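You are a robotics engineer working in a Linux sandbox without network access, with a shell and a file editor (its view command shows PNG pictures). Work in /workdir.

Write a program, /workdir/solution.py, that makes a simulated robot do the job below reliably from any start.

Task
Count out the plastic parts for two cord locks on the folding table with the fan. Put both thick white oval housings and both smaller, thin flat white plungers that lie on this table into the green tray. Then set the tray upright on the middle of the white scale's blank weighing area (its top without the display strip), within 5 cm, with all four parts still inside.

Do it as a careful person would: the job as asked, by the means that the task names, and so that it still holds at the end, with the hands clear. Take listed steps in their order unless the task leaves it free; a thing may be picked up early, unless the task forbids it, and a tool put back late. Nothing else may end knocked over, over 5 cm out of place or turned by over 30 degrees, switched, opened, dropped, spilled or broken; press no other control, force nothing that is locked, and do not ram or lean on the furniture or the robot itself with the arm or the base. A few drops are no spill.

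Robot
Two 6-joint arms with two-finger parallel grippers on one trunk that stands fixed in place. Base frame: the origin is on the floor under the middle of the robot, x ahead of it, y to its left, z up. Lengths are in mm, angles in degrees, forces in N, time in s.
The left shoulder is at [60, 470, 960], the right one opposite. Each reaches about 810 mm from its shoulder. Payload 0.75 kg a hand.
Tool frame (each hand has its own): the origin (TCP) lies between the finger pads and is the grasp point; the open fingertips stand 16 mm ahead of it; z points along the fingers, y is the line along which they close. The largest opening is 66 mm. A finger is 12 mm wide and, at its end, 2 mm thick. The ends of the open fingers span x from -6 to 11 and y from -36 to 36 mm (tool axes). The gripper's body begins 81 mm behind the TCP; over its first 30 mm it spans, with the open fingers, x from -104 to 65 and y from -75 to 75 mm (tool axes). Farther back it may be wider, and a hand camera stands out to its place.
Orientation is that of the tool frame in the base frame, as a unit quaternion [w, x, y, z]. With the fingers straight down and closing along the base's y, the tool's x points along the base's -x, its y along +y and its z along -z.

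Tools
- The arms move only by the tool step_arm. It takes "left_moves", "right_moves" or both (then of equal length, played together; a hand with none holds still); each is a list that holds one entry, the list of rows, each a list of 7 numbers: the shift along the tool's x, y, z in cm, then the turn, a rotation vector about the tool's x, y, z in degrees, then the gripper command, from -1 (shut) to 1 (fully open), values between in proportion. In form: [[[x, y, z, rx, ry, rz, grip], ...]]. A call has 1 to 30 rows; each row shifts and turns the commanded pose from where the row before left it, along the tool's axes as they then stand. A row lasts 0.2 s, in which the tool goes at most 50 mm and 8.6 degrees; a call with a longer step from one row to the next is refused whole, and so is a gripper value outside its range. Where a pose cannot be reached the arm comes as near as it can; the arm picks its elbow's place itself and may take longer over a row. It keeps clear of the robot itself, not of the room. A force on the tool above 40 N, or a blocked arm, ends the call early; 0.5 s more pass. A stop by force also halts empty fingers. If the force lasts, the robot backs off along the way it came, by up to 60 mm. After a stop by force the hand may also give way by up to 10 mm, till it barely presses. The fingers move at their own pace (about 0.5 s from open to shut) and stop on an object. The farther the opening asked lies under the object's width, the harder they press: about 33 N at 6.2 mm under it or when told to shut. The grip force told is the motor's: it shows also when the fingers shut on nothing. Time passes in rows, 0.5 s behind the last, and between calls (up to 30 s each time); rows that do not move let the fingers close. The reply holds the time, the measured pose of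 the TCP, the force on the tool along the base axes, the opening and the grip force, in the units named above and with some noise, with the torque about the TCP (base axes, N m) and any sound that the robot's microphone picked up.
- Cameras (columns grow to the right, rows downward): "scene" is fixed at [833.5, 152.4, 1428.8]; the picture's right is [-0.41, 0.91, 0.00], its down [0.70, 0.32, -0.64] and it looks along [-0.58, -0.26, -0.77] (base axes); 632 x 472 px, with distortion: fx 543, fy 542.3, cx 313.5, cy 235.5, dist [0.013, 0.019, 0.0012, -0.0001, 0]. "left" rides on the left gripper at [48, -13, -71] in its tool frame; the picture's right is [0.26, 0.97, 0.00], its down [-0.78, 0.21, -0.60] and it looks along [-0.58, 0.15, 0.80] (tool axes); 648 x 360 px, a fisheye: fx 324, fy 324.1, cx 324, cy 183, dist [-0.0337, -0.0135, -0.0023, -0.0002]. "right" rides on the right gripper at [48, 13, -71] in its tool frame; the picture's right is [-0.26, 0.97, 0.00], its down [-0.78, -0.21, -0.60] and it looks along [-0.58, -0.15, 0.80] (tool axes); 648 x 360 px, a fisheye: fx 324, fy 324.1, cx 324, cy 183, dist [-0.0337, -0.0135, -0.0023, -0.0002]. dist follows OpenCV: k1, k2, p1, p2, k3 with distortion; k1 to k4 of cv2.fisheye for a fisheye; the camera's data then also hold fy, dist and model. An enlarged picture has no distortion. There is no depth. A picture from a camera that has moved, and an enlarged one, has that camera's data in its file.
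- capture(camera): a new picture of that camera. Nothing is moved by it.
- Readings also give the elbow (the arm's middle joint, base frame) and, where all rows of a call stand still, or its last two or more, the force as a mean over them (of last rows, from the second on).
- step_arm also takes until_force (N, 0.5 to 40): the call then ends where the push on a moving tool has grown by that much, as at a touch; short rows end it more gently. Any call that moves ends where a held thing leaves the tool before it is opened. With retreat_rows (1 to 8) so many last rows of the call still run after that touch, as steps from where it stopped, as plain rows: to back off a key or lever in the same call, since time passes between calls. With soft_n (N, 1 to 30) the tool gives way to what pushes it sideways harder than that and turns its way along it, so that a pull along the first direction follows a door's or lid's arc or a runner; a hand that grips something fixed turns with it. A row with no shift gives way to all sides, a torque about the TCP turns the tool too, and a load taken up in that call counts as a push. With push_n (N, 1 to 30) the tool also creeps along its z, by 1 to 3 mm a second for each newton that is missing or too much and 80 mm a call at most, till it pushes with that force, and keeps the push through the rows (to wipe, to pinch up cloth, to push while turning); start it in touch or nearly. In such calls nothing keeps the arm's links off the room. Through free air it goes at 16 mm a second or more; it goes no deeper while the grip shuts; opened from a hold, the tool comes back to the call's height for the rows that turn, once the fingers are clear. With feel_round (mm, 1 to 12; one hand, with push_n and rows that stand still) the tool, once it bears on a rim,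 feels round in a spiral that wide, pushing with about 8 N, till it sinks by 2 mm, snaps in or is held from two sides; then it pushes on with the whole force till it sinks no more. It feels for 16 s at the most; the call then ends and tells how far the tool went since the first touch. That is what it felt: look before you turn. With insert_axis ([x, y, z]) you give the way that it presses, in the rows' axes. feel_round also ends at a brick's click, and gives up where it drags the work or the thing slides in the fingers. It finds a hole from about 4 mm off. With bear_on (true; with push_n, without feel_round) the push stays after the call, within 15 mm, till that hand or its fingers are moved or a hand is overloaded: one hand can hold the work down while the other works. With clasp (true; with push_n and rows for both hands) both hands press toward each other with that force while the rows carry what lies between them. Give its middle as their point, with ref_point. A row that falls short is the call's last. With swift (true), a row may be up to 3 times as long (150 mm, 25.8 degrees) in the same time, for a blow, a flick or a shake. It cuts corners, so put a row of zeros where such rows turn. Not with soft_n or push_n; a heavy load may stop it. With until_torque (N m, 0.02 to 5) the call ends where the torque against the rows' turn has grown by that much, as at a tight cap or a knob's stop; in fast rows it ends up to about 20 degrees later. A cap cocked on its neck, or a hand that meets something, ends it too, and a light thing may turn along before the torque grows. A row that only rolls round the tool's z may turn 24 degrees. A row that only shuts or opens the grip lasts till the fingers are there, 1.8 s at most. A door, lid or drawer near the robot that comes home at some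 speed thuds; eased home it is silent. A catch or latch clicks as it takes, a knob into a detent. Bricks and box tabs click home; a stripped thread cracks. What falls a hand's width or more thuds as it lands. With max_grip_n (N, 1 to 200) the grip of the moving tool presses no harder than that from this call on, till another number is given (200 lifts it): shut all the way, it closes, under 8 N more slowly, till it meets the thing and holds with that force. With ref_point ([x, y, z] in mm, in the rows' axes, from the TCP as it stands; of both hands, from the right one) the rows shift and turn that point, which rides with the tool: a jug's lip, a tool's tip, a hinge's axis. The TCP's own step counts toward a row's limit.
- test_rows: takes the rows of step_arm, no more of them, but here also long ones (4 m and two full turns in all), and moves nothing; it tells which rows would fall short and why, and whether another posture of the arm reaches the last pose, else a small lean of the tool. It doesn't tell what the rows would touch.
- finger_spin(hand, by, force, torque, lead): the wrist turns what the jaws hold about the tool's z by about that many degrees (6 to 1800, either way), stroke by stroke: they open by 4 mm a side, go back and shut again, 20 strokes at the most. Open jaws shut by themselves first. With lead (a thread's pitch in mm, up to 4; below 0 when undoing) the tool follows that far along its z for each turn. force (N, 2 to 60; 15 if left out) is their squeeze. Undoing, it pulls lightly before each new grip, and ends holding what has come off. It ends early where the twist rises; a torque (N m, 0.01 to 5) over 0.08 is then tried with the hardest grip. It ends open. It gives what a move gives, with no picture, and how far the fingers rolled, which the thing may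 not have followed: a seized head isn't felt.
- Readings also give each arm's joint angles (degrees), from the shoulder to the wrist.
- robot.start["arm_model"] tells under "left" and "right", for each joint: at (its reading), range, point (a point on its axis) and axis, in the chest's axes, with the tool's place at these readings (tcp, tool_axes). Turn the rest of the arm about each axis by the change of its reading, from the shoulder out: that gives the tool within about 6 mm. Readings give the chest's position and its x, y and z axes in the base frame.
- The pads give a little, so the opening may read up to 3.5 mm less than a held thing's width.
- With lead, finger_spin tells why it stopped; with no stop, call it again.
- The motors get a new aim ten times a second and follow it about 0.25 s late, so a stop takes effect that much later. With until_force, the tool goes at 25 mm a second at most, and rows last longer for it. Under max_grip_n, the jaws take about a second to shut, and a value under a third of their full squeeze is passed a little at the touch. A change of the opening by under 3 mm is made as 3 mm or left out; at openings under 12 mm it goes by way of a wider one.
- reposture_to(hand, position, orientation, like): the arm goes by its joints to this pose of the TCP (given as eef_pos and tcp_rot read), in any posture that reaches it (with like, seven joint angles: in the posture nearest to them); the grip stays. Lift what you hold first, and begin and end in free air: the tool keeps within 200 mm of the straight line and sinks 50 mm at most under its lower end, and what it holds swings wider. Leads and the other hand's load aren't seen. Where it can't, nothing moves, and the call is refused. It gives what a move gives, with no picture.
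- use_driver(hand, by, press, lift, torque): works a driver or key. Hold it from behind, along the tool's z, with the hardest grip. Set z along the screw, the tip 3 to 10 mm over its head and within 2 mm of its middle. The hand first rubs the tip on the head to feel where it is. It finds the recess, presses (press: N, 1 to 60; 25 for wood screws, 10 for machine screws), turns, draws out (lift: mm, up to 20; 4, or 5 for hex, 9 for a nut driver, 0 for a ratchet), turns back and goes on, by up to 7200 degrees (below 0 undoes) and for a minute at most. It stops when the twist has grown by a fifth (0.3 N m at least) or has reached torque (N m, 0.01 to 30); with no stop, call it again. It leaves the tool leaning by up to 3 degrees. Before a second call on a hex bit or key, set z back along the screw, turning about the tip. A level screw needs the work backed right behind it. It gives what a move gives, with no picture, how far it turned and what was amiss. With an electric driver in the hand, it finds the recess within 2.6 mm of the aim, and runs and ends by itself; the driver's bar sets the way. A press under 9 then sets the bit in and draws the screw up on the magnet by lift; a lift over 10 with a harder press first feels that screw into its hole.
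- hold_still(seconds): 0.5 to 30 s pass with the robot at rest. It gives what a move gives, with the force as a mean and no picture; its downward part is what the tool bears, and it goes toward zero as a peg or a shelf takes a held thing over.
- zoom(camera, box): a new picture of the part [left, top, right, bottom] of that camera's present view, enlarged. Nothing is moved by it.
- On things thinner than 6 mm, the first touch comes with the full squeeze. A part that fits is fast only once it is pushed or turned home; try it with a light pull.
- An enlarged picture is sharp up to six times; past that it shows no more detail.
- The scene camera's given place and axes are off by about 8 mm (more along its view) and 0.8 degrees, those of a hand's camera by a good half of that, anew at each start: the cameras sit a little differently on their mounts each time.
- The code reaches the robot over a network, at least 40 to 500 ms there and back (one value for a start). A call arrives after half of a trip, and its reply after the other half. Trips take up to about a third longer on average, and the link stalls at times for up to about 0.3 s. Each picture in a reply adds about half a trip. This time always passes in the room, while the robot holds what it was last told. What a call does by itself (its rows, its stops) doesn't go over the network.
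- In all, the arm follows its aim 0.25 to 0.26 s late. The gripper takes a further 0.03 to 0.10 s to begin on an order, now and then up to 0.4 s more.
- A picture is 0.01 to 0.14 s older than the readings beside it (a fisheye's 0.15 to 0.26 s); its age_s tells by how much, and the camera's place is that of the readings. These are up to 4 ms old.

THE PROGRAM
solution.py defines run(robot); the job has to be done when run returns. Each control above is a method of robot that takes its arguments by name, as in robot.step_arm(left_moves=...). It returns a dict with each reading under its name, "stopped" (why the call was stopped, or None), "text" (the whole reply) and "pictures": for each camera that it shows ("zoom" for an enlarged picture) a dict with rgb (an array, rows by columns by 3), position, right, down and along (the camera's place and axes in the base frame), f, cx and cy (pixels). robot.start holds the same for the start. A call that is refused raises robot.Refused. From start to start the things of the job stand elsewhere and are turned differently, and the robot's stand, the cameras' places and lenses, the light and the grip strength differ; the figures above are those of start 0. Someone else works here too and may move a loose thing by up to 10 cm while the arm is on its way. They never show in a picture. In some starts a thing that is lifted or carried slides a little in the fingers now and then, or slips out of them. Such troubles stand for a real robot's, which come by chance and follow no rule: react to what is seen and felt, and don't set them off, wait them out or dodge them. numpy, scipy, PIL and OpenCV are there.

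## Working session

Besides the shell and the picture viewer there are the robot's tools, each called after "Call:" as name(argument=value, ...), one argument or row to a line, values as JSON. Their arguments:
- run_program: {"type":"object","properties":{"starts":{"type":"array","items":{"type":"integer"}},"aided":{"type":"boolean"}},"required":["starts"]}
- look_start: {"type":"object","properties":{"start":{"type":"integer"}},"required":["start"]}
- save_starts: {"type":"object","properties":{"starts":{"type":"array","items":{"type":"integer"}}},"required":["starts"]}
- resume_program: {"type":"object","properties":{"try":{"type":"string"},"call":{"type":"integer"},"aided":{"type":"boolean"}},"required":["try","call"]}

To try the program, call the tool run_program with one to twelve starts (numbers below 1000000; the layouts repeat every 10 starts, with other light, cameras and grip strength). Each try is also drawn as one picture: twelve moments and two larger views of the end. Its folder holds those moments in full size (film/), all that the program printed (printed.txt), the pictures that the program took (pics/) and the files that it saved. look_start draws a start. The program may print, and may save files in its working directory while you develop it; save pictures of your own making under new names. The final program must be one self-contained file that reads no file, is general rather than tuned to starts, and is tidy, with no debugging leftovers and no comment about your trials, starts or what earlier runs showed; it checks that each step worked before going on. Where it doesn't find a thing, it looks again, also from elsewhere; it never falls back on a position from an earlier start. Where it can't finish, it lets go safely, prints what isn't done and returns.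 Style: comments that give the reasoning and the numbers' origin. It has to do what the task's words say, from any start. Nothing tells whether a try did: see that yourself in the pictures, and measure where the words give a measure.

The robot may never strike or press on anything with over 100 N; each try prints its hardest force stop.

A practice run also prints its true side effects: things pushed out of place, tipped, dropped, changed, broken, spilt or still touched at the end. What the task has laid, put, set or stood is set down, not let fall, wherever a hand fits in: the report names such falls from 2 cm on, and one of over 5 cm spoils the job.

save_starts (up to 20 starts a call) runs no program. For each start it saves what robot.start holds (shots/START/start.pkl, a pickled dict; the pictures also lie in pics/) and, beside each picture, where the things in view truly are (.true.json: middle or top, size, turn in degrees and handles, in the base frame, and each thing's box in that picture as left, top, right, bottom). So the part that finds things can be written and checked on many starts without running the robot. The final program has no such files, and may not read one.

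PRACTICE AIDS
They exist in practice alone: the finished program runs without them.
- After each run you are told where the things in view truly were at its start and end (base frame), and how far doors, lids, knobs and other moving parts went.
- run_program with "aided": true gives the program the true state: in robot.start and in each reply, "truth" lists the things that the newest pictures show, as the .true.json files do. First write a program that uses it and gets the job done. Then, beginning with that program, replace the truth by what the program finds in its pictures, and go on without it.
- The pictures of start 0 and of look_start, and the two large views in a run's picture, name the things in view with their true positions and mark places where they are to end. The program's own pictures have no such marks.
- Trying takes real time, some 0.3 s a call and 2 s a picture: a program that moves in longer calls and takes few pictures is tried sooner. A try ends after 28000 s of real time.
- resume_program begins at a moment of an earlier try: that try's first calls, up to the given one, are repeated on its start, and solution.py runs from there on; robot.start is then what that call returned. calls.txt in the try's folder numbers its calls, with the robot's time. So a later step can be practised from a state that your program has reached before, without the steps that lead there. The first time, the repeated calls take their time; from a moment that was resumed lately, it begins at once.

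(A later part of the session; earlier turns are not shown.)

```bash
cd /workdir/dev; ls -la; cat p1_things.py p2_vision.py
```

```text
total 96
drwxr-xr-x 2 agent agent  4096 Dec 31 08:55 .
drwxr-xr-x 7 agent agent  4096 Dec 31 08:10 ..
-rw-r--r-- 1 agent agent   992 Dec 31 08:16 an2.py
-rw-r--r-- 1 agent agent  1822 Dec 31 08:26 an3.py
-rw-r--r-- 1 agent agent  1589 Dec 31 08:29 an4.py
-rw-r--r-- 1 agent agent  1464 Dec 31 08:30 an5.py
-rw-r--r-- 1 agent agent  1015 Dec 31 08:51 an6.py
-rw-r--r-- 1 agent agent  2282 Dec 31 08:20 base.py
-rw-r--r-- 1 agent agent   884 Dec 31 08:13 e2.py
-rw-r--r-- 1 agent agent  1195 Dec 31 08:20 e3.py
-rw-r--r-- 1 agent agent   735 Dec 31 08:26 e4.py
-rw-r--r-- 1 agent agent  1848 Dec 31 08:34 e5.py
-rw-r--r-- 1 agent agent  5702 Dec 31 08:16 geo.py
-rw-r--r-- 1 agent agent   815 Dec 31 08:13 mont.py
-rw-r--r-- 1 agent agent  3013 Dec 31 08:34 mot.py
-rw-r--r-- 1 agent agent  3914 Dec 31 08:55 p1_things.py
-rw-r--r-- 1 agent agent 11876 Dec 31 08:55 p2_vision.py
-rw-r--r-- 1 agent agent 11672 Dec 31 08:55 p3_arm.py
-rw-r--r-- 1 agent agent  1052 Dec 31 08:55 t1.py
"""Put two cord-lock housings and two plungers into the green tray, then set the tray on the scale.

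The job runs in rounds. Each round looks into the tray and does the next thing that is missing, so a
part that slipped or a thing that someone moved is met as it is seen. The scene camera only tells
roughly where things are. All aiming is done with the working hand's camera and from close by, where
the few degrees of error in the arm's readings come to a millimetre or two. Heights are felt.

Lengths are in mm and angles in degrees, in the base frame unless a comment says "tool".
"""
import itertools
from dataclasses import dataclass, replace
from functools import cached_property

import cv2
import numpy as np
from scipy import ndimage
from scipy.spatial.transform import Rotation

X, Y, Z = np.eye(3)


class Setback(Exception):
    """A step did not work; the next round looks afresh."""


# ------------------------------------------------------------------------------------ the things

@dataclass(frozen=True)
class Shape:
    """A rounded rectangle with a height. Its length lies along the thing's own x."""
    name: str
    length: float
    width: float
    corner: float
    height: float


# The things' own measures. The table's height is only a first guess: every grasp feels for it.
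TABLE_Z = 700.0
HOUSING = Shape("housing", 24, 16, 7, 8)
PLUNGER = Shape("plunger", 17.5, 12, 2, 3.5)
TRAY = Shape("tray", 140, 110, 17, 35)
SCALE = Shape("scale", 220, 170, 20, 18)      # its x points away from the display strip
FAN = Shape("fan", 212, 212, 106, 10)         # the edge of its round foot
POST = Shape("beaker", 60, 60, 30, 110)       # a piece of a standing thing such as the beaker
WANTED = {HOUSING: 2, PLUNGER: 2}
HOLE_PITCH, HOLE_RADIUS = 10.0, 2.3           # the two cord holes of either part
PLUNGER_HOLES_OFF_AXIS = 2.2
TRAY_FLOOR = 3.0                              # above its underside
TRAY_FLANGE = 6.0                             # the rim stands out this far beyond the wall
BLANK_MIDDLE = (18.0, 0.0)                    # the display strip takes 36 mm of the scale's length
TARE_BUTTON = (-86.0, -55.0)
FAN_HEAD_HEIGHT, FAN_HEAD_RADIUS = 265, 142   # a ball round guard and motor, whichever way they face

# The part of the table's plane that is searched: all that the arms reach, and the fan behind it.
FIELD_MIDDLE, FIELD_HALF = np.array([530.0, -50.0]), np.array([370.0, 550.0])


def turn(axis, angle):
    return Rotation.from_rotvec(np.asarray(axis) * angle, degrees=True).as_matrix()


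def wrap(angle, period=360.0):
    return (angle + period / 2) % period - period / 2


def norm(vectors):
    return np.linalg.norm(vectors, axis=-1)


def bearing(vector):
    return np.degrees(np.arctan2(vector[1], vector[0]))


def ramp(value, zero, one):
    """0 at `zero`, 1 at `one`, linear in between and level beyond."""
    return np.clip((value - zero) / (one - zero), 0, 1)


@dataclass(eq=False)
class Thing:
    shape: Shape
    xy: np.ndarray
    yaw: float = 0.0
    base: float = TABLE_Z
    score: float = 0.0

    @property
    def top(self):
        return self.base + self.shape.height

    @property
    def axes(self):
        c, s = np.cos(np.radians(self.yaw)), np.sin(np.radians(self.yaw))
        return np.array([[c, -s], [s, c]])

    def at(self, own_xy):
        return self.xy + np.asarray(own_xy) @ self.axes.T

    def beside(self, points):
        """Distance of points from the outline, seen from above; negative inside."""
        shape = self.shape
        q = np.abs((points[..., :2] - self.xy) @ self.axes)
        q -= [shape.length / 2 - shape.corner, shape.width / 2 - shape.corner]
        return norm(np.maximum(q, 0)) + np.minimum(q.max(-1), 0) - shape.corner

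    def gap(self, points):
        """Least distance of points from the thing, taken as solid."""
        return np.maximum(self.beside(points), points[:, 2] - self.top).min()


# ---------------------------------------------------------------------------------------- seeing

def grid(middle, half, step):
    """Points round `middle`, indexed [row along y, column along x]."""
    nx, ny = np.ceil(np.broadcast_to(half, 2) / step).astype(int)
    return middle + step * np.stack(np.meshgrid(np.arange(-nx, nx + 1), np.arange(-ny, ny + 1)), -1)


def disc(radius):
    return cv2.getStructuringElement(cv2.MORPH_ELLIPSE, (2 * radius + 1, 2 * radius + 1))


def correlate(layer, kernel):
    return cv2.filter2D(layer, -1, kernel.astype(np.float32), borderType=cv2.BORDER_CONSTANT)


class View:
    """One picture with its camera. `shift` corrects the camera's stated place."""

    def __init__(self, picture, shift=0.0):
        self.rgb = cv2.GaussianBlur(np.asarray(picture["rgb"], np.float32), (0, 0), 0.8)
        self.position = np.asarray(picture["position"], float) + shift
        self.axes = np.array([picture["right"], picture["down"], picture["along"]], float).T
        self.focal = np.array([picture["f"], picture.get("fy", picture["f"])])
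        self.centre = np.array([picture["cx"], picture["cy"]])
        self.fisheye = picture.get("model") == "fisheye"
        self.dist = picture.get("dist", np.zeros(5))

    def project(self, points):
        """Pixels of points, by OpenCV's lens models; far outside for what lies over 75 degrees off axis."""
        x, y, z = np.moveaxis((points - self.position) @ self.axes, -1, 0)
        r = np.hypot(x, y) + 1e-9
        angle = np.minimum(np.arctan2(r, z), 1.31)
        if self.fisheye:
            gain = angle * np.polyval([*self.dist[::-1], 1], angle ** 2) / r
            u, v = x * gain, y * gain
        else:
            k1, k2, p1, p2, k3 = self.dist
            x, y = x * np.tan(angle) / r, y * np.tan(angle) / r
            r2 = x * x + y * y
            gain = np.polyval([k3, k2, k1, 1], r2)
            u = x * gain + 2 * p1 * x * y + p2 * (r2 + 2 * x * x)
            v = y * gain + 2 * p2 * x * y + p1 * (r2 + 2 * y * y)
        return np.where((angle < 1.31)[..., None], np.stack([u, v], -1) * self.focal + self.centre, -1e4)

    def from_above(self, layer, xy, z):
        """A layer of the picture laid out on the grid `xy` in the plane at height z; 0 where unseen."""
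        pixels = self.project(np.dstack([xy, np.full(xy.shape[:2], z)])).astype(np.float32)
        return cv2.remap(layer.astype(np.float32), pixels, None, cv2.INTER_LINEAR)

    def box_round(self, point, radius):
        """The zoom box that holds a level circle round the point; None if that is out of view."""
        angles = np.radians(np.arange(0, 360, 30))
        pixels = self.project(point + radius * np.c_[np.cos(angles), np.sin(angles), 0 * angles])
        size = self.rgb.shape[1::-1]
        low, high = np.clip(pixels.min(0), 0, size), np.clip(pixels.max(0), 0, size)
        return [int(v) for v in (*low, *high)] if (high - low).min() >= 16 else None

    # Colours are judged by ratios, and brightness against the picture's own, as exposure and cast vary.

    @cached_property
    def value(self):
        return self.rgb.max(2) + 1

    @cached_property
    def brightness(self):
        return self.value / np.percentile(self.value, 90)

    @cached_property
    def paleness(self):
        """The weakest channel: high for white alone, low for yellow, green and the black robot."""
        return self.rgb.min(2)

    @cached_property
    def yellowness(self):
        """About 0.5 on the table, 0.2 where it is overexposed, and near 0 on white."""
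        return (self.rgb[..., :2].min(2) - self.rgb[..., 2]) / self.value

    @cached_property
    def green(self):
        r, g, b = np.moveaxis(self.rgb, 2, 0) / self.value
        return ramp(g - r, 0.06, 0.16) * ramp(g - b, 0.0, 0.06) * ramp(self.brightness, 0.12, 0.22)

    @cached_property
    def table(self):
        r, g, _ = np.moveaxis(self.rgb, 2, 0) / self.value
        return ramp(self.yellowness, 0.12, 0.2) * ramp(g - r, 0.1, 0.02) * ramp(self.brightness, 0.3, 0.45)

    @cached_property
    def white(self):
        return (ramp(self.yellowness, 0.18, 0.1) * ramp(self.paleness / self.value, 0.58, 0.7)
                * ramp(self.brightness, 0.5, 0.68) * (1 - self.green))


def find_outline(view, shape, base=TABLE_Z, middle=FIELD_MIDDLE, half=FIELD_HALF):
    """Best place for the tray, the scale or the fan's foot within `half` of `middle`.

    The score is about the share of the outline that shows the thing's colour inside and not outside.
    What the black robot hides counts neither way, so a partly hidden thing is still placed rightly.
    """
    own, other = (view.green, view.table + view.white) if shape is TRAY else (view.white, view.table)
    reach = np.hypot(shape.length, shape.width) / 2 + 15
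    best = Thing(shape, np.asarray(middle, float), 0.0, base)
    # A few degrees of camera error stretch a picture by some per cent, hence the bands' widths.
    fine_band = shape.length / 30
    for step, band, span, yaws in ((5, 14, half, np.arange(-90, 90, 7.5)),
                                   (1.5, fine_band, 15, np.arange(-7.5, 8, 1.5))):
        xy = grid(best.xy, span + reach, step)
        inner, outer = (view.from_above(layer, xy, best.top) for layer in (own, other))
        allowed = (np.abs(xy - best.xy) <= span).all(-1)
        tried = []
        for yaw in best.yaw + yaws if shape.length != shape.width else [0.0]:
            d = Thing(shape, np.zeros(2), yaw).beside(grid(0, reach, step))
            edge = -np.sign(d) * ramp(np.abs(d), 0, step) * ramp(np.abs(d), 1.5 * band, 0.5 * band)
            inside, outside, body = (k / k.sum() for k in (edge.clip(0), (-edge).clip(0), d < -band))
            # The last term: no table may show through the thing.
            score = (correlate(inner, 0.5 * inside - outside) + correlate(outer, 0.5 * outside - inside)
                     - correlate(outer, body))
            i = np.unravel_index(np.argmax(np.where(allowed, score, -9)), score.shape)
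            seen = correlate(inner, inside)[i]
            tried.append(Thing(shape, xy[i], yaw, base, float(min(score[i], seen))))
        best = max(tried, key=lambda thing: thing.score)
    return best


def face_scale(view, scale):
    """The scale with its x pointing away from the display, or None if the dark tare button isn't seen."""
    xy = grid(scale.xy, 140, 1.5)
    pale = view.from_above(view.paleness, xy, scale.top)
    # Closing fills what is dark, under 30 mm across and enclosed by white; the button is 19 mm across.
    closed = cv2.morphologyEx(pale, cv2.MORPH_CLOSE, disc(10))
    spots = correlate((closed - pale) / (pale.max() + 1), disc(5) / disc(5).sum())
    ways = [scale, replace(scale, yaw=scale.yaw + 180)]
    darkness = [spots[norm(xy - way.at(TARE_BUTTON)) < 12].max() for way in ways]
    return ways[int(np.argmax(darkness))] if max(darkness) > max(0.15, 2 * min(darkness)) else None


def find_posts(view, known):
    """Where white things stand up from the table: places that look white at their foot and 90 mm up."""
    xy = grid(FIELD_MIDDLE, FIELD_HALF, 4)
    whitish = (view.paleness > 0.55 * view.value) & (view.brightness > 0.45) & (view.yellowness < 0.22)
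    whitish = ndimage.binary_fill_holes(whitish & (view.green < 0.5))
    standing = np.all([view.from_above(whitish, xy, TABLE_Z + h) > 0.5 for h in (12, 38, 64, 90)], 0)
    standing = cv2.erode(standing.astype(np.uint8), disc(3)) > 0
    standing &= correlate(view.from_above(view.table, xy, TABLE_Z), disc(18) / disc(18).sum()) > 0.25
    for thing in known:
        standing &= thing.beside(xy) > 45
    return [Thing(POST, place) for place in 15.0 * np.unique(np.round(xy[standing] / 15), axis=0)]


def find_specks(view):
    """Pale spots of about a part's size with table round them, likeliest first."""
    xy = grid(FIELD_MIDDLE, FIELD_HALF, 2)
    pale, table, bright = (view.from_above(layer, xy, TABLE_Z + 4)
                           for layer in (view.paleness, view.table, view.brightness))
    # The top hat keeps what is under 40 mm across, so a part stands out even against the scale's edge.
    raised = cv2.morphologyEx(pale, cv2.MORPH_TOPHAT, disc(10))
    mask = (raised > np.maximum(30, 0.45 * cv2.dilate(raised, disc(6)))) & (bright > 0.4)
    labels, _ = ndimage.label(cv2.morphologyEx(mask.astype(np.uint8), cv2.MORPH_CLOSE, disc(1)))
    specks = []
    for number, cut in enumerate(ndimage.find_objects(labels), 1):
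        extent = 2 * max(c.stop - c.start for c in cut)
        cut = tuple(slice(max(c.start - 7, 0), c.stop + 7) for c in cut)
        blob = (labels[cut] == number).astype(np.uint8)
        area = 4 * blob.sum()
        # From half a plunger up to three parts that touch.
        if 70 <= area <= 1500 and extent <= 80:
            on_table = table[cut][cv2.dilate(blob, disc(6)) > cv2.dilate(blob, disc(2))].mean()
            if on_table > 0.35:
                likeness = on_table * min(area, 250) * raised[cut][blob > 0].mean()
                specks.append((likeness, xy[cut][blob > 0].mean(0)))
    return [place for _, place in sorted(specks, key=lambda speck: -speck[0])]


def part_template(shape, yaw, slope, step):
    """A part's paleness, drawn in the plane of its top, and the mask of what is to be compared.

    What lies lower seems shifted toward the camera, by `slope` for each mm.
    """
    part, xy = Thing(shape, np.zeros(2), yaw), grid(0, 20, step)
    # Depth under the top and inset of the outline there: the housing's edges are rounded.
    sections = ((0, 2.2), (1.2, 0.7), (4, 0), (6.8, 0.7)) if shape is HOUSING else ((0, 0), (0, 0), (3.2, 0))
    outlines = [part.beside(xy - depth * slope) + inset for depth, inset in sections]
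    whole, lit = np.min(outlines, 0), np.min(outlines[:2], 0)
    picture = 0.5 * ramp(whole, 0.5, -0.5) + 0.5 * ramp(lit, 0.5, -0.5)
    for side in (-0.5, 0.5):
        hole = part.at([side * HOLE_PITCH, PLUNGER_HOLES_OFF_AXIS * (shape is PLUNGER)])
        picture -= 0.7 * ramp(norm(xy - hole) - HOLE_RADIUS, 0.5, -0.5)
    return picture, (whole < 2.0).astype(float)


def find_parts(view, middle, half, base=TABLE_Z, least=0.68):
    """The parts within `half` of `middle`, best first, by normalised correlation with their pictures."""
    step = 0.5
    slope = (view.position[:2] - middle) / (view.position[2] - base)

    def match(shape, xy, yaws):
        pale = view.from_above(view.paleness, xy, base + shape.height) - 100
        scores = []
        for yaw in yaws:
            picture, mask = part_template(shape, yaw, slope, step)
            mask /= mask.sum()
            picture -= (picture * mask).sum()
            # The added 10 grey levels of spread keep grain on an even ground from matching.
            spread = correlate(pale * pale, mask) - correlate(pale, mask) ** 2 + 10 ** 2
            scores.append(correlate(pale, picture * mask) / np.sqrt(spread * (picture ** 2 * mask).sum()))
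        return np.max(scores, 0), yaws[np.argmax(scores, 0)]

    candidates = []
    xy = grid(middle, half + 16, step)
    for shape, period in ((HOUSING, 180), (PLUNGER, 360)):
        score, yaw = match(shape, xy, np.arange(0, period, 15.0))
        peaks = (score == ndimage.maximum_filter(score, 13)) & (score > least - 0.1)
        for i in zip(*np.nonzero(peaks & (np.abs(xy - middle) <= half).all(-1))):
            near = grid(xy[i], 22, step)
            fine, fine_yaw = match(shape, near, yaw[i] + np.arange(-10, 11, 2.0))
            j = np.unravel_index(np.argmax(fine * (norm(near - xy[i]) <= 2)), fine.shape)
            candidates.append(Thing(shape, near[j], fine_yaw[j], base, float(fine[j])))
    parts = []
    for part in sorted(candidates, key=lambda thing: -thing.score):
        if part.score > least and all(other.beside(part.xy) > 4 for other in parts):
            parts.append(part)
    return parts
```

```bash
cd /workdir/dev; cat p3_arm.py; cat t1.py; cat geo.py; cat mont.py
```

```text
# -------------------------------------------------------------------------------------- the arms

UPPER_ARM, FOREARM, HAND = 305.9, 300.0, 199.7   # link lengths, from the arm model
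OPEN = 66.0
TIP_Z, TIP_X = 16.0, (0.4, 10.5)                 # tool: the edge in which a finger ends
TIP = np.array([5.5, 0.0, TIP_Z])                # tool: midway between those two edges
FINGERS_DOWN = np.diag([-1.0, 1.0, -1.0])
BENCH_X, BENCH_Z = 181.0, 833.0                  # front and top of the bench that the arms stand on

# By friction and weight, waist, shoulder and elbow stop short of their command by SAG + FRICTION
# when they last turned left or down, and by SAG - FRICTION otherwise (command less reading).
SAG, FRICTION = np.array([0.0, -0.27, -0.07]), np.array([0.12, 1.0, 0.4])


def attitude(heading, lean=0.0, roll=0.0):
    """Tool axes with the fingers down and the camera facing along `heading`.

    A lean points the fingers that way too and keeps both tips level; a roll tips them toward the tool's -y.
    """
    return turn(Z, heading) @ FINGERS_DOWN @ turn(X, roll) @ turn(Y, -lean)


def hand_points(opening):
    """Tool: points on the hand's surface."""
    # A finger is a wedge that widens and thickens from its tip; `h` is the way back from there.
    points = [(x, side * (opening / 2 + y), TIP_Z - h)
              for h in (0, 4, 8, 14, 20, 27, 34, 42, 52, 65, 80) for side in (-1, 1)
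              for x in np.linspace(TIP_X[0] - 1 - 0.33 * h, TIP_X[1] + 1 + 0.25 * h, 3)
              for y in (0, min(2 + 0.42 * h, 28))]
    for low, high, counts in (((-25, -80, -112), (25, 80, -70), (2, 7, 2)),       # finger rail
                              ((35, -28, -90), (66, 28, -58), (2, 3, 2)),         # camera
                              ((-112, -28, -145), (-45, 28, -78), (3, 3, 2)),     # bracket opposite it
                              ((-32, -32, -235), (32, 32, -130), (3, 3, 4))):     # wrist
        points += itertools.product(*map(np.linspace, low, high, counts))
    return np.array(points)


@dataclass(eq=False)
class Pose:
    p: np.ndarray
    R: np.ndarray

    @classmethod
    def putting(cls, tool_point, place, R):
        return cls(np.asarray(place, float) - R @ tool_point, R)

    def of(self, tool_points):
        return self.p + tool_points @ self.R.T

    def shifted(self, shift):
        return Pose(self.p + shift, self.R)

    def angle_to(self, other):
        return np.degrees(Rotation.from_matrix(self.R.T @ other.R).magnitude())


def find_mount_error(view, pose, opening):
    """Tool: how far a hand's camera sits from its stated place, and the share of edges that agree.

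    The fingers are in every picture and their shape is known, so the shift is sought that lays their
    edges on the steps from dark to light.
    """
    points, normals = [], []
    for side in (-1, 1):
        near, far = (np.array([x, side * opening / 2, TIP_Z]) for x in TIP_X[::-1])
        outer = near + [0, side * 1.7, 0]
        inside = view.project(pose.of(near + [2, side * 3, -18]))
        for a, b in ((near, far), (far, far + [-6, side * 1.3, -24]), (outer, outer + [4.8, side * 10, -24])):
            line = pose.of(np.linspace(a, b, 10)[1:-1])
            first, last = view.project(line[[0, -1]])
            normal = (last - first)[::-1] * [1, -1] / norm(last - first)
            points += list(line)
            normals += [normal * np.sign(normal @ (first - inside))] * len(line)
    points, normals = np.array(points), np.array(normals)
    shift = np.zeros(3)
    for span, step, pixels in ((24, 2, 5), (4, 0.8, 2.5), (1.2, 0.3, 1.2)):
        steps = np.arange(-span, span + step / 2, step)
        shifts = shift + np.array(list(itertools.product(steps, repeat=3)))
        uv = view.project(points - (shifts @ pose.R.T)[:, None])
        value = cv2.GaussianBlur(view.value, (0, 0), pixels / 2)
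        light, dark = (cv2.remap(value, (uv + way * pixels * normals).astype(np.float32), None,
                                 cv2.INTER_LINEAR, borderMode=cv2.BORDER_REPLICATE) for way in (1, -1))
        rise = (light - dark) / value.max()
        best = np.argmax((np.sign(rise) * np.sqrt(np.abs(rise))).mean(1))
        shift = shifts[best]
    return shift, float(np.mean(rise[best] > 0.08))


class Arm:
    def __init__(self, robot, side):
        self.robot, self.side = robot, side
        self.shoulder = np.add(robot.start["chest position"], robot.start["arm_model"][side]["point"][1])
        self.reading = robot.start
        self.opening = OPEN            # as commanded
        self.sense = np.zeros(3)       # the way waist, shoulder and elbow last turned, -1 to 1
        self.mount_error, self.mount_score = np.zeros(3), 0.0
        self.height_error = 0.0        # the fingertips' height reading less TABLE_Z when on the table

    @property
    def pose(self):
        quaternion = np.roll(self.reading[self.side + "_tcp_rot"], -1)
        return Pose(np.array(self.reading[self.side + "_eef_pos"]) - self.height_error * Z,
                    Rotation.from_quat(quaternion).as_matrix())

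    @property
    def tip(self):
        return self.pose.of(TIP)

    @property
    def width(self):
        return self.reading[self.side + "_gripper_width"]

    @property
    def holding(self):
        """Shut on nothing the fingers read 0, on the tray's wall 2 mm, on a part over 10 mm."""
        return self.opening == 0 and self.width > 0.9

    # ---- geometry

    def wrist(self, pose):
        return pose.p - HAND * pose.R[:, 2]

    def stretch(self, pose):
        return norm(self.wrist(pose) - self.shoulder)

    def posture(self, pose):
        """The angles of waist, shoulder and elbow, the elbow's place, and the axis that it bends about."""
        w = self.wrist(pose) - self.shoulder
        d = np.clip(norm(w), 50, UPPER_ARM + FOREARM - 1)
        raised = np.arctan2(w[2], norm(w[:2])) + np.arccos(
            (UPPER_ARM ** 2 + d * d - FOREARM ** 2) / (2 * UPPER_ARM * d))
        bent = np.arccos((d * d - UPPER_ARM ** 2 - FOREARM ** 2) / (2 * UPPER_ARM * FOREARM))
        ahead = np.append(w[:2] / norm(w[:2]), 0)
        elbow = self.shoulder + UPPER_ARM * (np.cos(raised) * ahead + np.sin(raised) * Z)
        return np.array([bearing(w), -np.degrees(raised), np.degrees(bent)]), elbow, np.cross(Z, ahead)

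    def tilt_and_twist(self, pose):
        """The tool's tilt from straight down (a rotation vector), and its heading less the arm's."""
        axis = np.cross(-Z, pose.R[:, 2])
        tilt = axis / (norm(axis) + 1e-9) * np.degrees(np.arcsin(min(norm(axis), 1)))
        heading = bearing(turn(tilt, -1) @ -pose.R[:, 0])
        return tilt, wrap(heading - bearing(pose.p - self.shoulder))

    def between(self, start, end, count):
        """Poses along a straight way, the last being `end`. The wrist never turns through its stop."""
        ends = [np.r_[pose.p, tilt, twist + bearing(pose.p - self.shoulder)]
                for pose in (start, end) for tilt, twist in [self.tilt_and_twist(pose)]]
        return [Pose(v[:3], turn(v[3:6], 1) @ attitude(v[6])) for v in np.linspace(*ends, count + 1)[1:]]

    def command_for(self, pose):
        """The command under which the soft joints come to rest at the pose."""
        _, elbow, axis = self.posture(pose)
        waist_lead, shoulder_lead, elbow_lead = SAG + FRICTION * self.sense
        for pivot, rotation in ((elbow, turn(axis, elbow_lead)), (self.shoulder, turn(axis, shoulder_lead)),
                                (self.shoulder, turn(Z, waist_lead))):
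            pose = Pose(pivot + rotation @ (pose.p - pivot), rotation @ pose.R)
        return pose

    # ---- moving

    def play(self, rows):
        held = self.holding
        grip = 2 * self.opening / OPEN - 1
        for i in range(0, len(rows), 30):
            moves = [[float(v) for v in (*row, grip)] for row in rows[i:i + 30]]
            self.reading = self.robot.step_arm(**{self.side + "_moves": [moves]})
            if self.reading["stopped"]:
                if "now the measured one" in self.reading["stopped"]:
                    self.sense = -SAG / FRICTION
                raise Setback(self.reading["stopped"])
        if held and not self.holding:
            raise Setback("the load slipped out of the fingers")

    def move(self, *goals, pace=22.0, settle=1):
        """Go straight from the measured pose through the goals, `pace` mm a row.

        Starting from the measured pose makes each move mend the error of the one before. A joint that
        turns back adds up to 26 mm and 3 degrees to a row, which leaves 22 mm and 5 degrees of its limits.
        The last, still row lets the arm rest before a picture, which is up to 0.26 s old.
        """
        pose, rows = self.pose, []
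        command, angles = self.command_for(pose), self.posture(pose)[0]
        for goal in goals:
            turning = 8 * pose.angle_to(self.between(pose, goal, 8)[0])
            count = int(max(norm(goal.p - pose.p) / pace, turning / 5)) + 1
            for pose in self.between(pose, goal, count):
                last, last_angles, angles = command, angles, self.posture(pose)[0]
                self.sense = np.clip(self.sense + (angles - last_angles) / 0.3, -1, 1)
                command = self.command_for(pose)
                rows.append([*(last.R.T @ (command.p - last.p) / 10),
                             *Rotation.from_matrix(last.R.T @ command.R).as_rotvec(degrees=True)])
        self.play(rows + [np.zeros(6)] * settle)

    def rise_to(self, tip_z, pace=22.0):
        if self.tip[2] < tip_z - 3:
            self.move(self.pose.shifted((tip_z - self.tip[2]) * Z), pace=pace, settle=0)

    def grip(self, opening):
        """Three rows and the 0.5 s after them cover the fingers' 0.5 s and their latest start."""
        self.opening = float(np.clip(opening, 0, OPEN))
        self.play([np.zeros(6)] * 3)

    def lower_to_touch(self, xy, lowest):
        """Lower the fingertips over `xy` in 2 mm steps until the hand no longer follows.

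        The force reading is mostly friction, but the height stops dead at a touch. Friction alone may
        hold the arm for one step, so two are asked for; they press with about 10 N, which is then eased.
        """
        heights = [self.pose.p[2]]
        while len(heights) < 3 or heights[-3] - heights[-1] > 0.6:
            if self.tip[2] < lowest:
                raise Setback("nothing was felt where the surface should be")
            sideways = np.clip(0.5 * (xy - self.tip[:2]), -1, 1)
            self.move(self.pose.shifted(np.append(sideways, -2)), settle=0)
            heights.append(self.pose.p[2])
        self.play([[*(self.pose.R.T @ Z * 0.3), 0, 0, 0]])

    # ---- looking

    def view_of(self, picture):
        return View(picture, self.pose.R @ self.mount_error - self.height_error * Z)

    def look(self):
        picture = self.robot.capture(camera=self.side)["pictures"][self.side]
        if self.mount_score < 0.95 and self.width > 60:
            error, score = find_mount_error(View(picture, -self.height_error * Z), self.pose, self.width)
            if score > max(self.mount_score, 0.6):
                self.mount_error, self.mount_score = error, score
        return self.view_of(picture)

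    def zoom(self, box):
        return self.view_of(self.robot.zoom(camera=self.side, box=box)["pictures"]["zoom"])


class SceneCamera:
    def __init__(self, robot):
        self.robot = robot

    def look(self):
        return View(self.robot.capture(camera="scene")["pictures"]["scene"])

    def zoom(self, box):
        return View(self.robot.zoom(camera="scene", box=box)["pictures"]["zoom"])


import time,pickle,sys
exec(''.join(open(f'/workdir/dev/{n}.py').read() for n in('p1_things','p2_vision','p3_arm')))
from geo import truth
np.set_printoptions(precision=1,suppress=True,linewidth=200)
class Rb: pass
for s in range(20):
    d=pickle.load(open(f'/workdir/shots/{s}/start.pkl','rb'));rb=Rb();rb.start=d;T=truth(s);o=[]
    for h in('left','right'):
        a=Arm(rb,h);t=time.time();e,q=find_mount_error(View(d['pictures'][h]),a.pose,66);o+=[e,'%.2f'%q]
    v=View(d['pictures']['scene']);t0=time.time()
    for sh,n in((TRAY,'green parts tray'),(SCALE,'kitchen scale'),(FAN,'desk fan')):
        f=find_outline(v,sh);t=[t for t in T if t['name']==n][0]
        if sh is SCALE: g=face_scale(v,f);o+=['|',f.xy-t['centre'][:2],g and '%.0f'%wrap(g.yaw),'%.2f'%f.score]
        else: o+=['|',f.xy-t['centre'][:2],'%.0f'%wrap(f.yaw-t['yaw'],180)*(sh is TRAY),'%.2f'%f.score]
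    P=np.array([t['centre'][:2] for t in T if 'cord' in t['name']])
    o+=['|',[int(norm(P-x).min()) for x in find_specks(v)],'%.1fs'%(time.time()-t0)]
    print(s,*o)
import numpy as np, cv2, pickle, json
from scipy.spatial.transform import Rotation as Rot
from scipy.optimize import least_squares
np.set_printoptions(precision=1,suppress=True,linewidth=200)
def qmat(q): return Rot.from_quat([q[1],q[2],q[3],q[0]]).as_matrix()
class Cam:
    def __init__(s,pic):
        s.rgb=pic['rgb'];s.p=np.array(pic['position'],float)
        s.R=Rot.from_matrix(np.array([pic['right'],pic['down'],pic['along']]).T).as_matrix()
        s.K=np.array([[pic['f'],0,pic['cx']],[0,pic.get('fy',pic['f']),pic['cy']],[0,0,1]]);s.model=pic.get('model');s.d=np.array(pic.get('dist',np.zeros(5)),float)
    def proj(s,P,p=None,R=None):
        p=s.p if p is None else p;R=s.R if R is None else R
        c=(np.atleast_2d(P)-p)@R
        if s.model=='fisheye':
            r=np.hypot(c[:,0],c[:,1])+1e-9;t=np.arctan2(r,c[:,2]);k=s.d
            td=t*(1+k[0]*t**2+k[1]*t**4+k[2]*t**6+k[3]*t**8);td=np.where(t>1.3,5,td)
            u=c[:,:2]*(td/r)[:,None]
        else:
            u=c[:,:2]/c[:,2:];r2=(u**2).sum(1);k=s.d;x,y=u.T;g=1+k[0]*r2+k[1]*r2**2+k[4]*r2**3
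            u=np.c_[x*g+2*k[2]*x*y+k[3]*(r2+2*x*x),y*g+k[2]*(r2+2*y*y)+2*k[3]*x*y]
        return u*[s.K[0,0],s.K[1,1]]+s.K[:2,2]
    def rays(s,uv):
        uv=np.array(uv,float).reshape(-1,1,2)
        n=cv2.fisheye.undistortPoints(uv,s.K,s.d) if s.model=='fisheye' else cv2.undistortPoints(uv,s.K,s.d)
        d=np.c_[n.reshape(-1,2),np.ones(len(uv))];return d/np.linalg.norm(d,axis=1)[:,None]
def rrect(c,yaw,a,b,r,z,step=4):
    pts=[]
    for k,(sx,sy) in enumerate([(1,1),(-1,1),(-1,-1),(1,-1)]):
        for t in np.linspace(k*90,k*90+90,8): pts.append([sx*(a/2-r)+r*np.cos(np.radians(t)),sy*(b/2-r)+r*np.sin(np.radians(t))])
    pts=np.array(pts+pts[:1]);L=np.r_[0,np.cumsum(np.linalg.norm(np.diff(pts,axis=0),axis=1))];t=np.arange(0,L[-1],step)
    q=np.c_[np.interp(t,L,pts[:,0]),np.interp(t,L,pts[:,1])];y=np.radians(yaw)
    return np.c_[q@np.array([[np.cos(y),np.sin(y)],[-np.sin(y),np.cos(y)]])+c[:2],np.full(len(q),z)]
def truth(s):
    th={}
    for k in (s%10,s%10+10):
      for c in ['scene','left','right']:
        for t in json.load(open(f'/workdir/shots/{k}/pics/000_{c}.true.json'))['things']:
            th[(t['name'],tuple(t.get('centre',t.get('top'))))]=t
    return list(th.values())
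def curves(T):
    out=[]
    for t in T:
        n=t['name']
        if n=='green parts tray': out.append((n,rrect(t['centre'],t['yaw'],140,110,15,t['centre'][2]+17.3)))
        if n=='kitchen scale': out.append((n,rrect(t['centre'],t['yaw'],170,220,18,716.5)))
        if n=='folding table': out.append((n,rrect(t['centre'],t['yaw'],1060,550,1,700,10)))
        if n=='cord lock housing': out.append((n,rrect(t['centre'],t['yaw'],24,16,7,t['centre'][2]+.5,2)))
        if n=='cord lock plunger': out.append((n,rrect(t['centre'],t['yaw'],18,13,2,t['centre'][2]+.5,2)))
        if n=='kitchen scale tare button': out.append((n,rrect(t['centre'],0,18,18,9,719.5,2)))
    return out
def draw(cam,cs,p=None,R=None,im=None,col=(255,0,255)):
    im=cam.rgb[:,:,::-1].copy() if im is None else im
    for n,c in cs:
        for u in cam.proj(c,p,R):
            if 0<=u[0]<im.shape[1]-1 and 0<=u[1]<im.shape[0]-1: im[int(round(u[1])),int(round(u[0]))]=col
    return im
def fitpose(cam,cs,x0=None):
    # dev only: align known outlines with the picture's edges
    rgb=cam.rgb.astype(np.float32);b=cv2.GaussianBlur(rgb,(0,0),0.8)
    dark=cv2.dilate((b.max(2)<25).astype(np.uint8),np.ones((1,1)))
    R_,G,B=b.transpose(2,0,1)
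    white=(b.min(2)>0.68*b.max(2))&(b.max(2)>165)
    green=(G>R_*1.08)&(G>B*1.1)&(G>60)
    yel=(R_>=G*0.95)&(B<0.68*R_)&(R_>120)&(G>0.55*R_)
    def edge(m,o):
        m=m.astype(np.uint8);k=np.ones((3,3),np.uint8)
        e=(cv2.dilate(m,k)!=cv2.erode(m,k))&(cv2.dilate(o.astype(np.uint8),np.ones((7,7),np.uint8))>0)
        sd=cv2.distanceTransform(m,2,5)-cv2.distanceTransform(1-m,2,5);sd-=0.5*np.sign(sd)
        return cv2.GaussianBlur(sd,(0,0),.8)
    from scipy.ndimage import binary_fill_holes as fh, map_coordinates as mc
    sw=edge(fh(white),yel);sg=edge(fh(green),yel);st=edge(fh(cv2.morphologyEx((yel|green|white).astype(np.uint8),cv2.MORPH_CLOSE,np.ones((7,7)))),yel);sb=edge(b.max(2)>170,white)
    maps={'green parts tray':sg,'kitchen scale':sw,'folding table':st,'cord lock housing':sw,'cord lock plunger':sw,'kitchen scale tare button':sb}
    H,W=sw.shape
    def pose(x): return cam.p+x[:3],Rot.from_rotvec(x[3:],degrees=True).as_matrix()@cam.R
    def res(x,sel=None):
        p,R=pose(x);o=[];ok=[]
        for n,c in cs:
            u=cam.proj(c,p,R);o.append(mc(maps[n],u.T[::-1],order=1,mode='nearest'))
            v=(u[:,0]>4)&(u[:,0]<W-5)&(u[:,1]>4)&(u[:,1]<H-5)
            if cam.model=='fisheye': v&=(np.hypot(u[:,0]-324,u[:,1]-183)<315)
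            if hasattr(cam,'fm'): v&=mc(cam.fm,u.T[::-1],order=0,mode='nearest')==0
            ok.append(v)
        o=np.concatenate(o);ok=np.concatenate(ok)
        return (o,ok) if sel is None else np.r_[o[sel],x[:3]/30]
    best=None
    if x0 is None:
        c=[]
        for a in np.arange(-7,7.1,1):
            for b_ in np.arange(-7,7.1,1):
              for g in (-3,0,3):
                x=np.r_[0,0,0,a,b_,g];o,ok=res(x);c.append((np.minimum(abs(o[ok]),8).mean(),x))
        c.sort(key=lambda t:t[0]);starts=[t[1] for t in c[:3]]
    else: starts=[x0]
    for x in starts:
        for sc in (6,3,1.2,.6):
            o,ok=res(x);sel=ok&(abs(o)<5*sc)
            x=least_squares(res,x,args=(sel,),loss='cauchy',f_scale=sc,x_scale=[3,3,3,1,1,1],diff_step=None,max_nfev=25).x
        o,ok=res(x);q=np.mean(abs(o[ok])<1.2)
        if best is None or q>best[0]: best=(q,x,ok.sum())
    return best+pose(best[1])
import sys,cv2,numpy as np
def mont(files,out,cols=3,w=640,label=True):
    ims=[]
    for f in files:
        im=cv2.imread(f) if isinstance(f,str) else f
        s=w/im.shape[1]
        im=cv2.resize(im,(w,int(round(im.shape[0]*s))),interpolation=cv2.INTER_AREA if s<1 else cv2.INTER_CUBIC)
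        if label and isinstance(f,str): cv2.putText(im,f.split('/')[-1][:-4],(5,16),0,.5,(255,0,255),1)
        ims.append(im)
    rows=[]
    for i in range(0,len(ims),cols):
        r=ims[i:i+cols];h=max(a.shape[0] for a in r)
        r=[np.pad(a,((0,h-a.shape[0]),(0,0),(0,0))) for a in r]
        while len(r)<cols: r.append(np.zeros((h,w,3),np.uint8))
        rows.append(np.hstack(r))
    cv2.imwrite(out,np.vstack(rows))
if __name__=='__main__':
    mont(sys.argv[4:],sys.argv[1],int(sys.argv[2]),int(sys.argv[3]))
```

```bash
cd /workdir/dev; python3 mont.py /tmp/m.png 3 520 $(for s in 0 2 6 10 12 18; do echo /workdir/shots/$s/pics/000_scene.png; done); python3 mont.py /tmp/m2.png 3 520 $(for s in 0 2 6; do echo /workdir/shots/$s/pics/000_left.png; done) $(for s in 0 2 6; do echo /workdir/shots/$s/pics/000_right.png; done)
```

```text
(no output)
```

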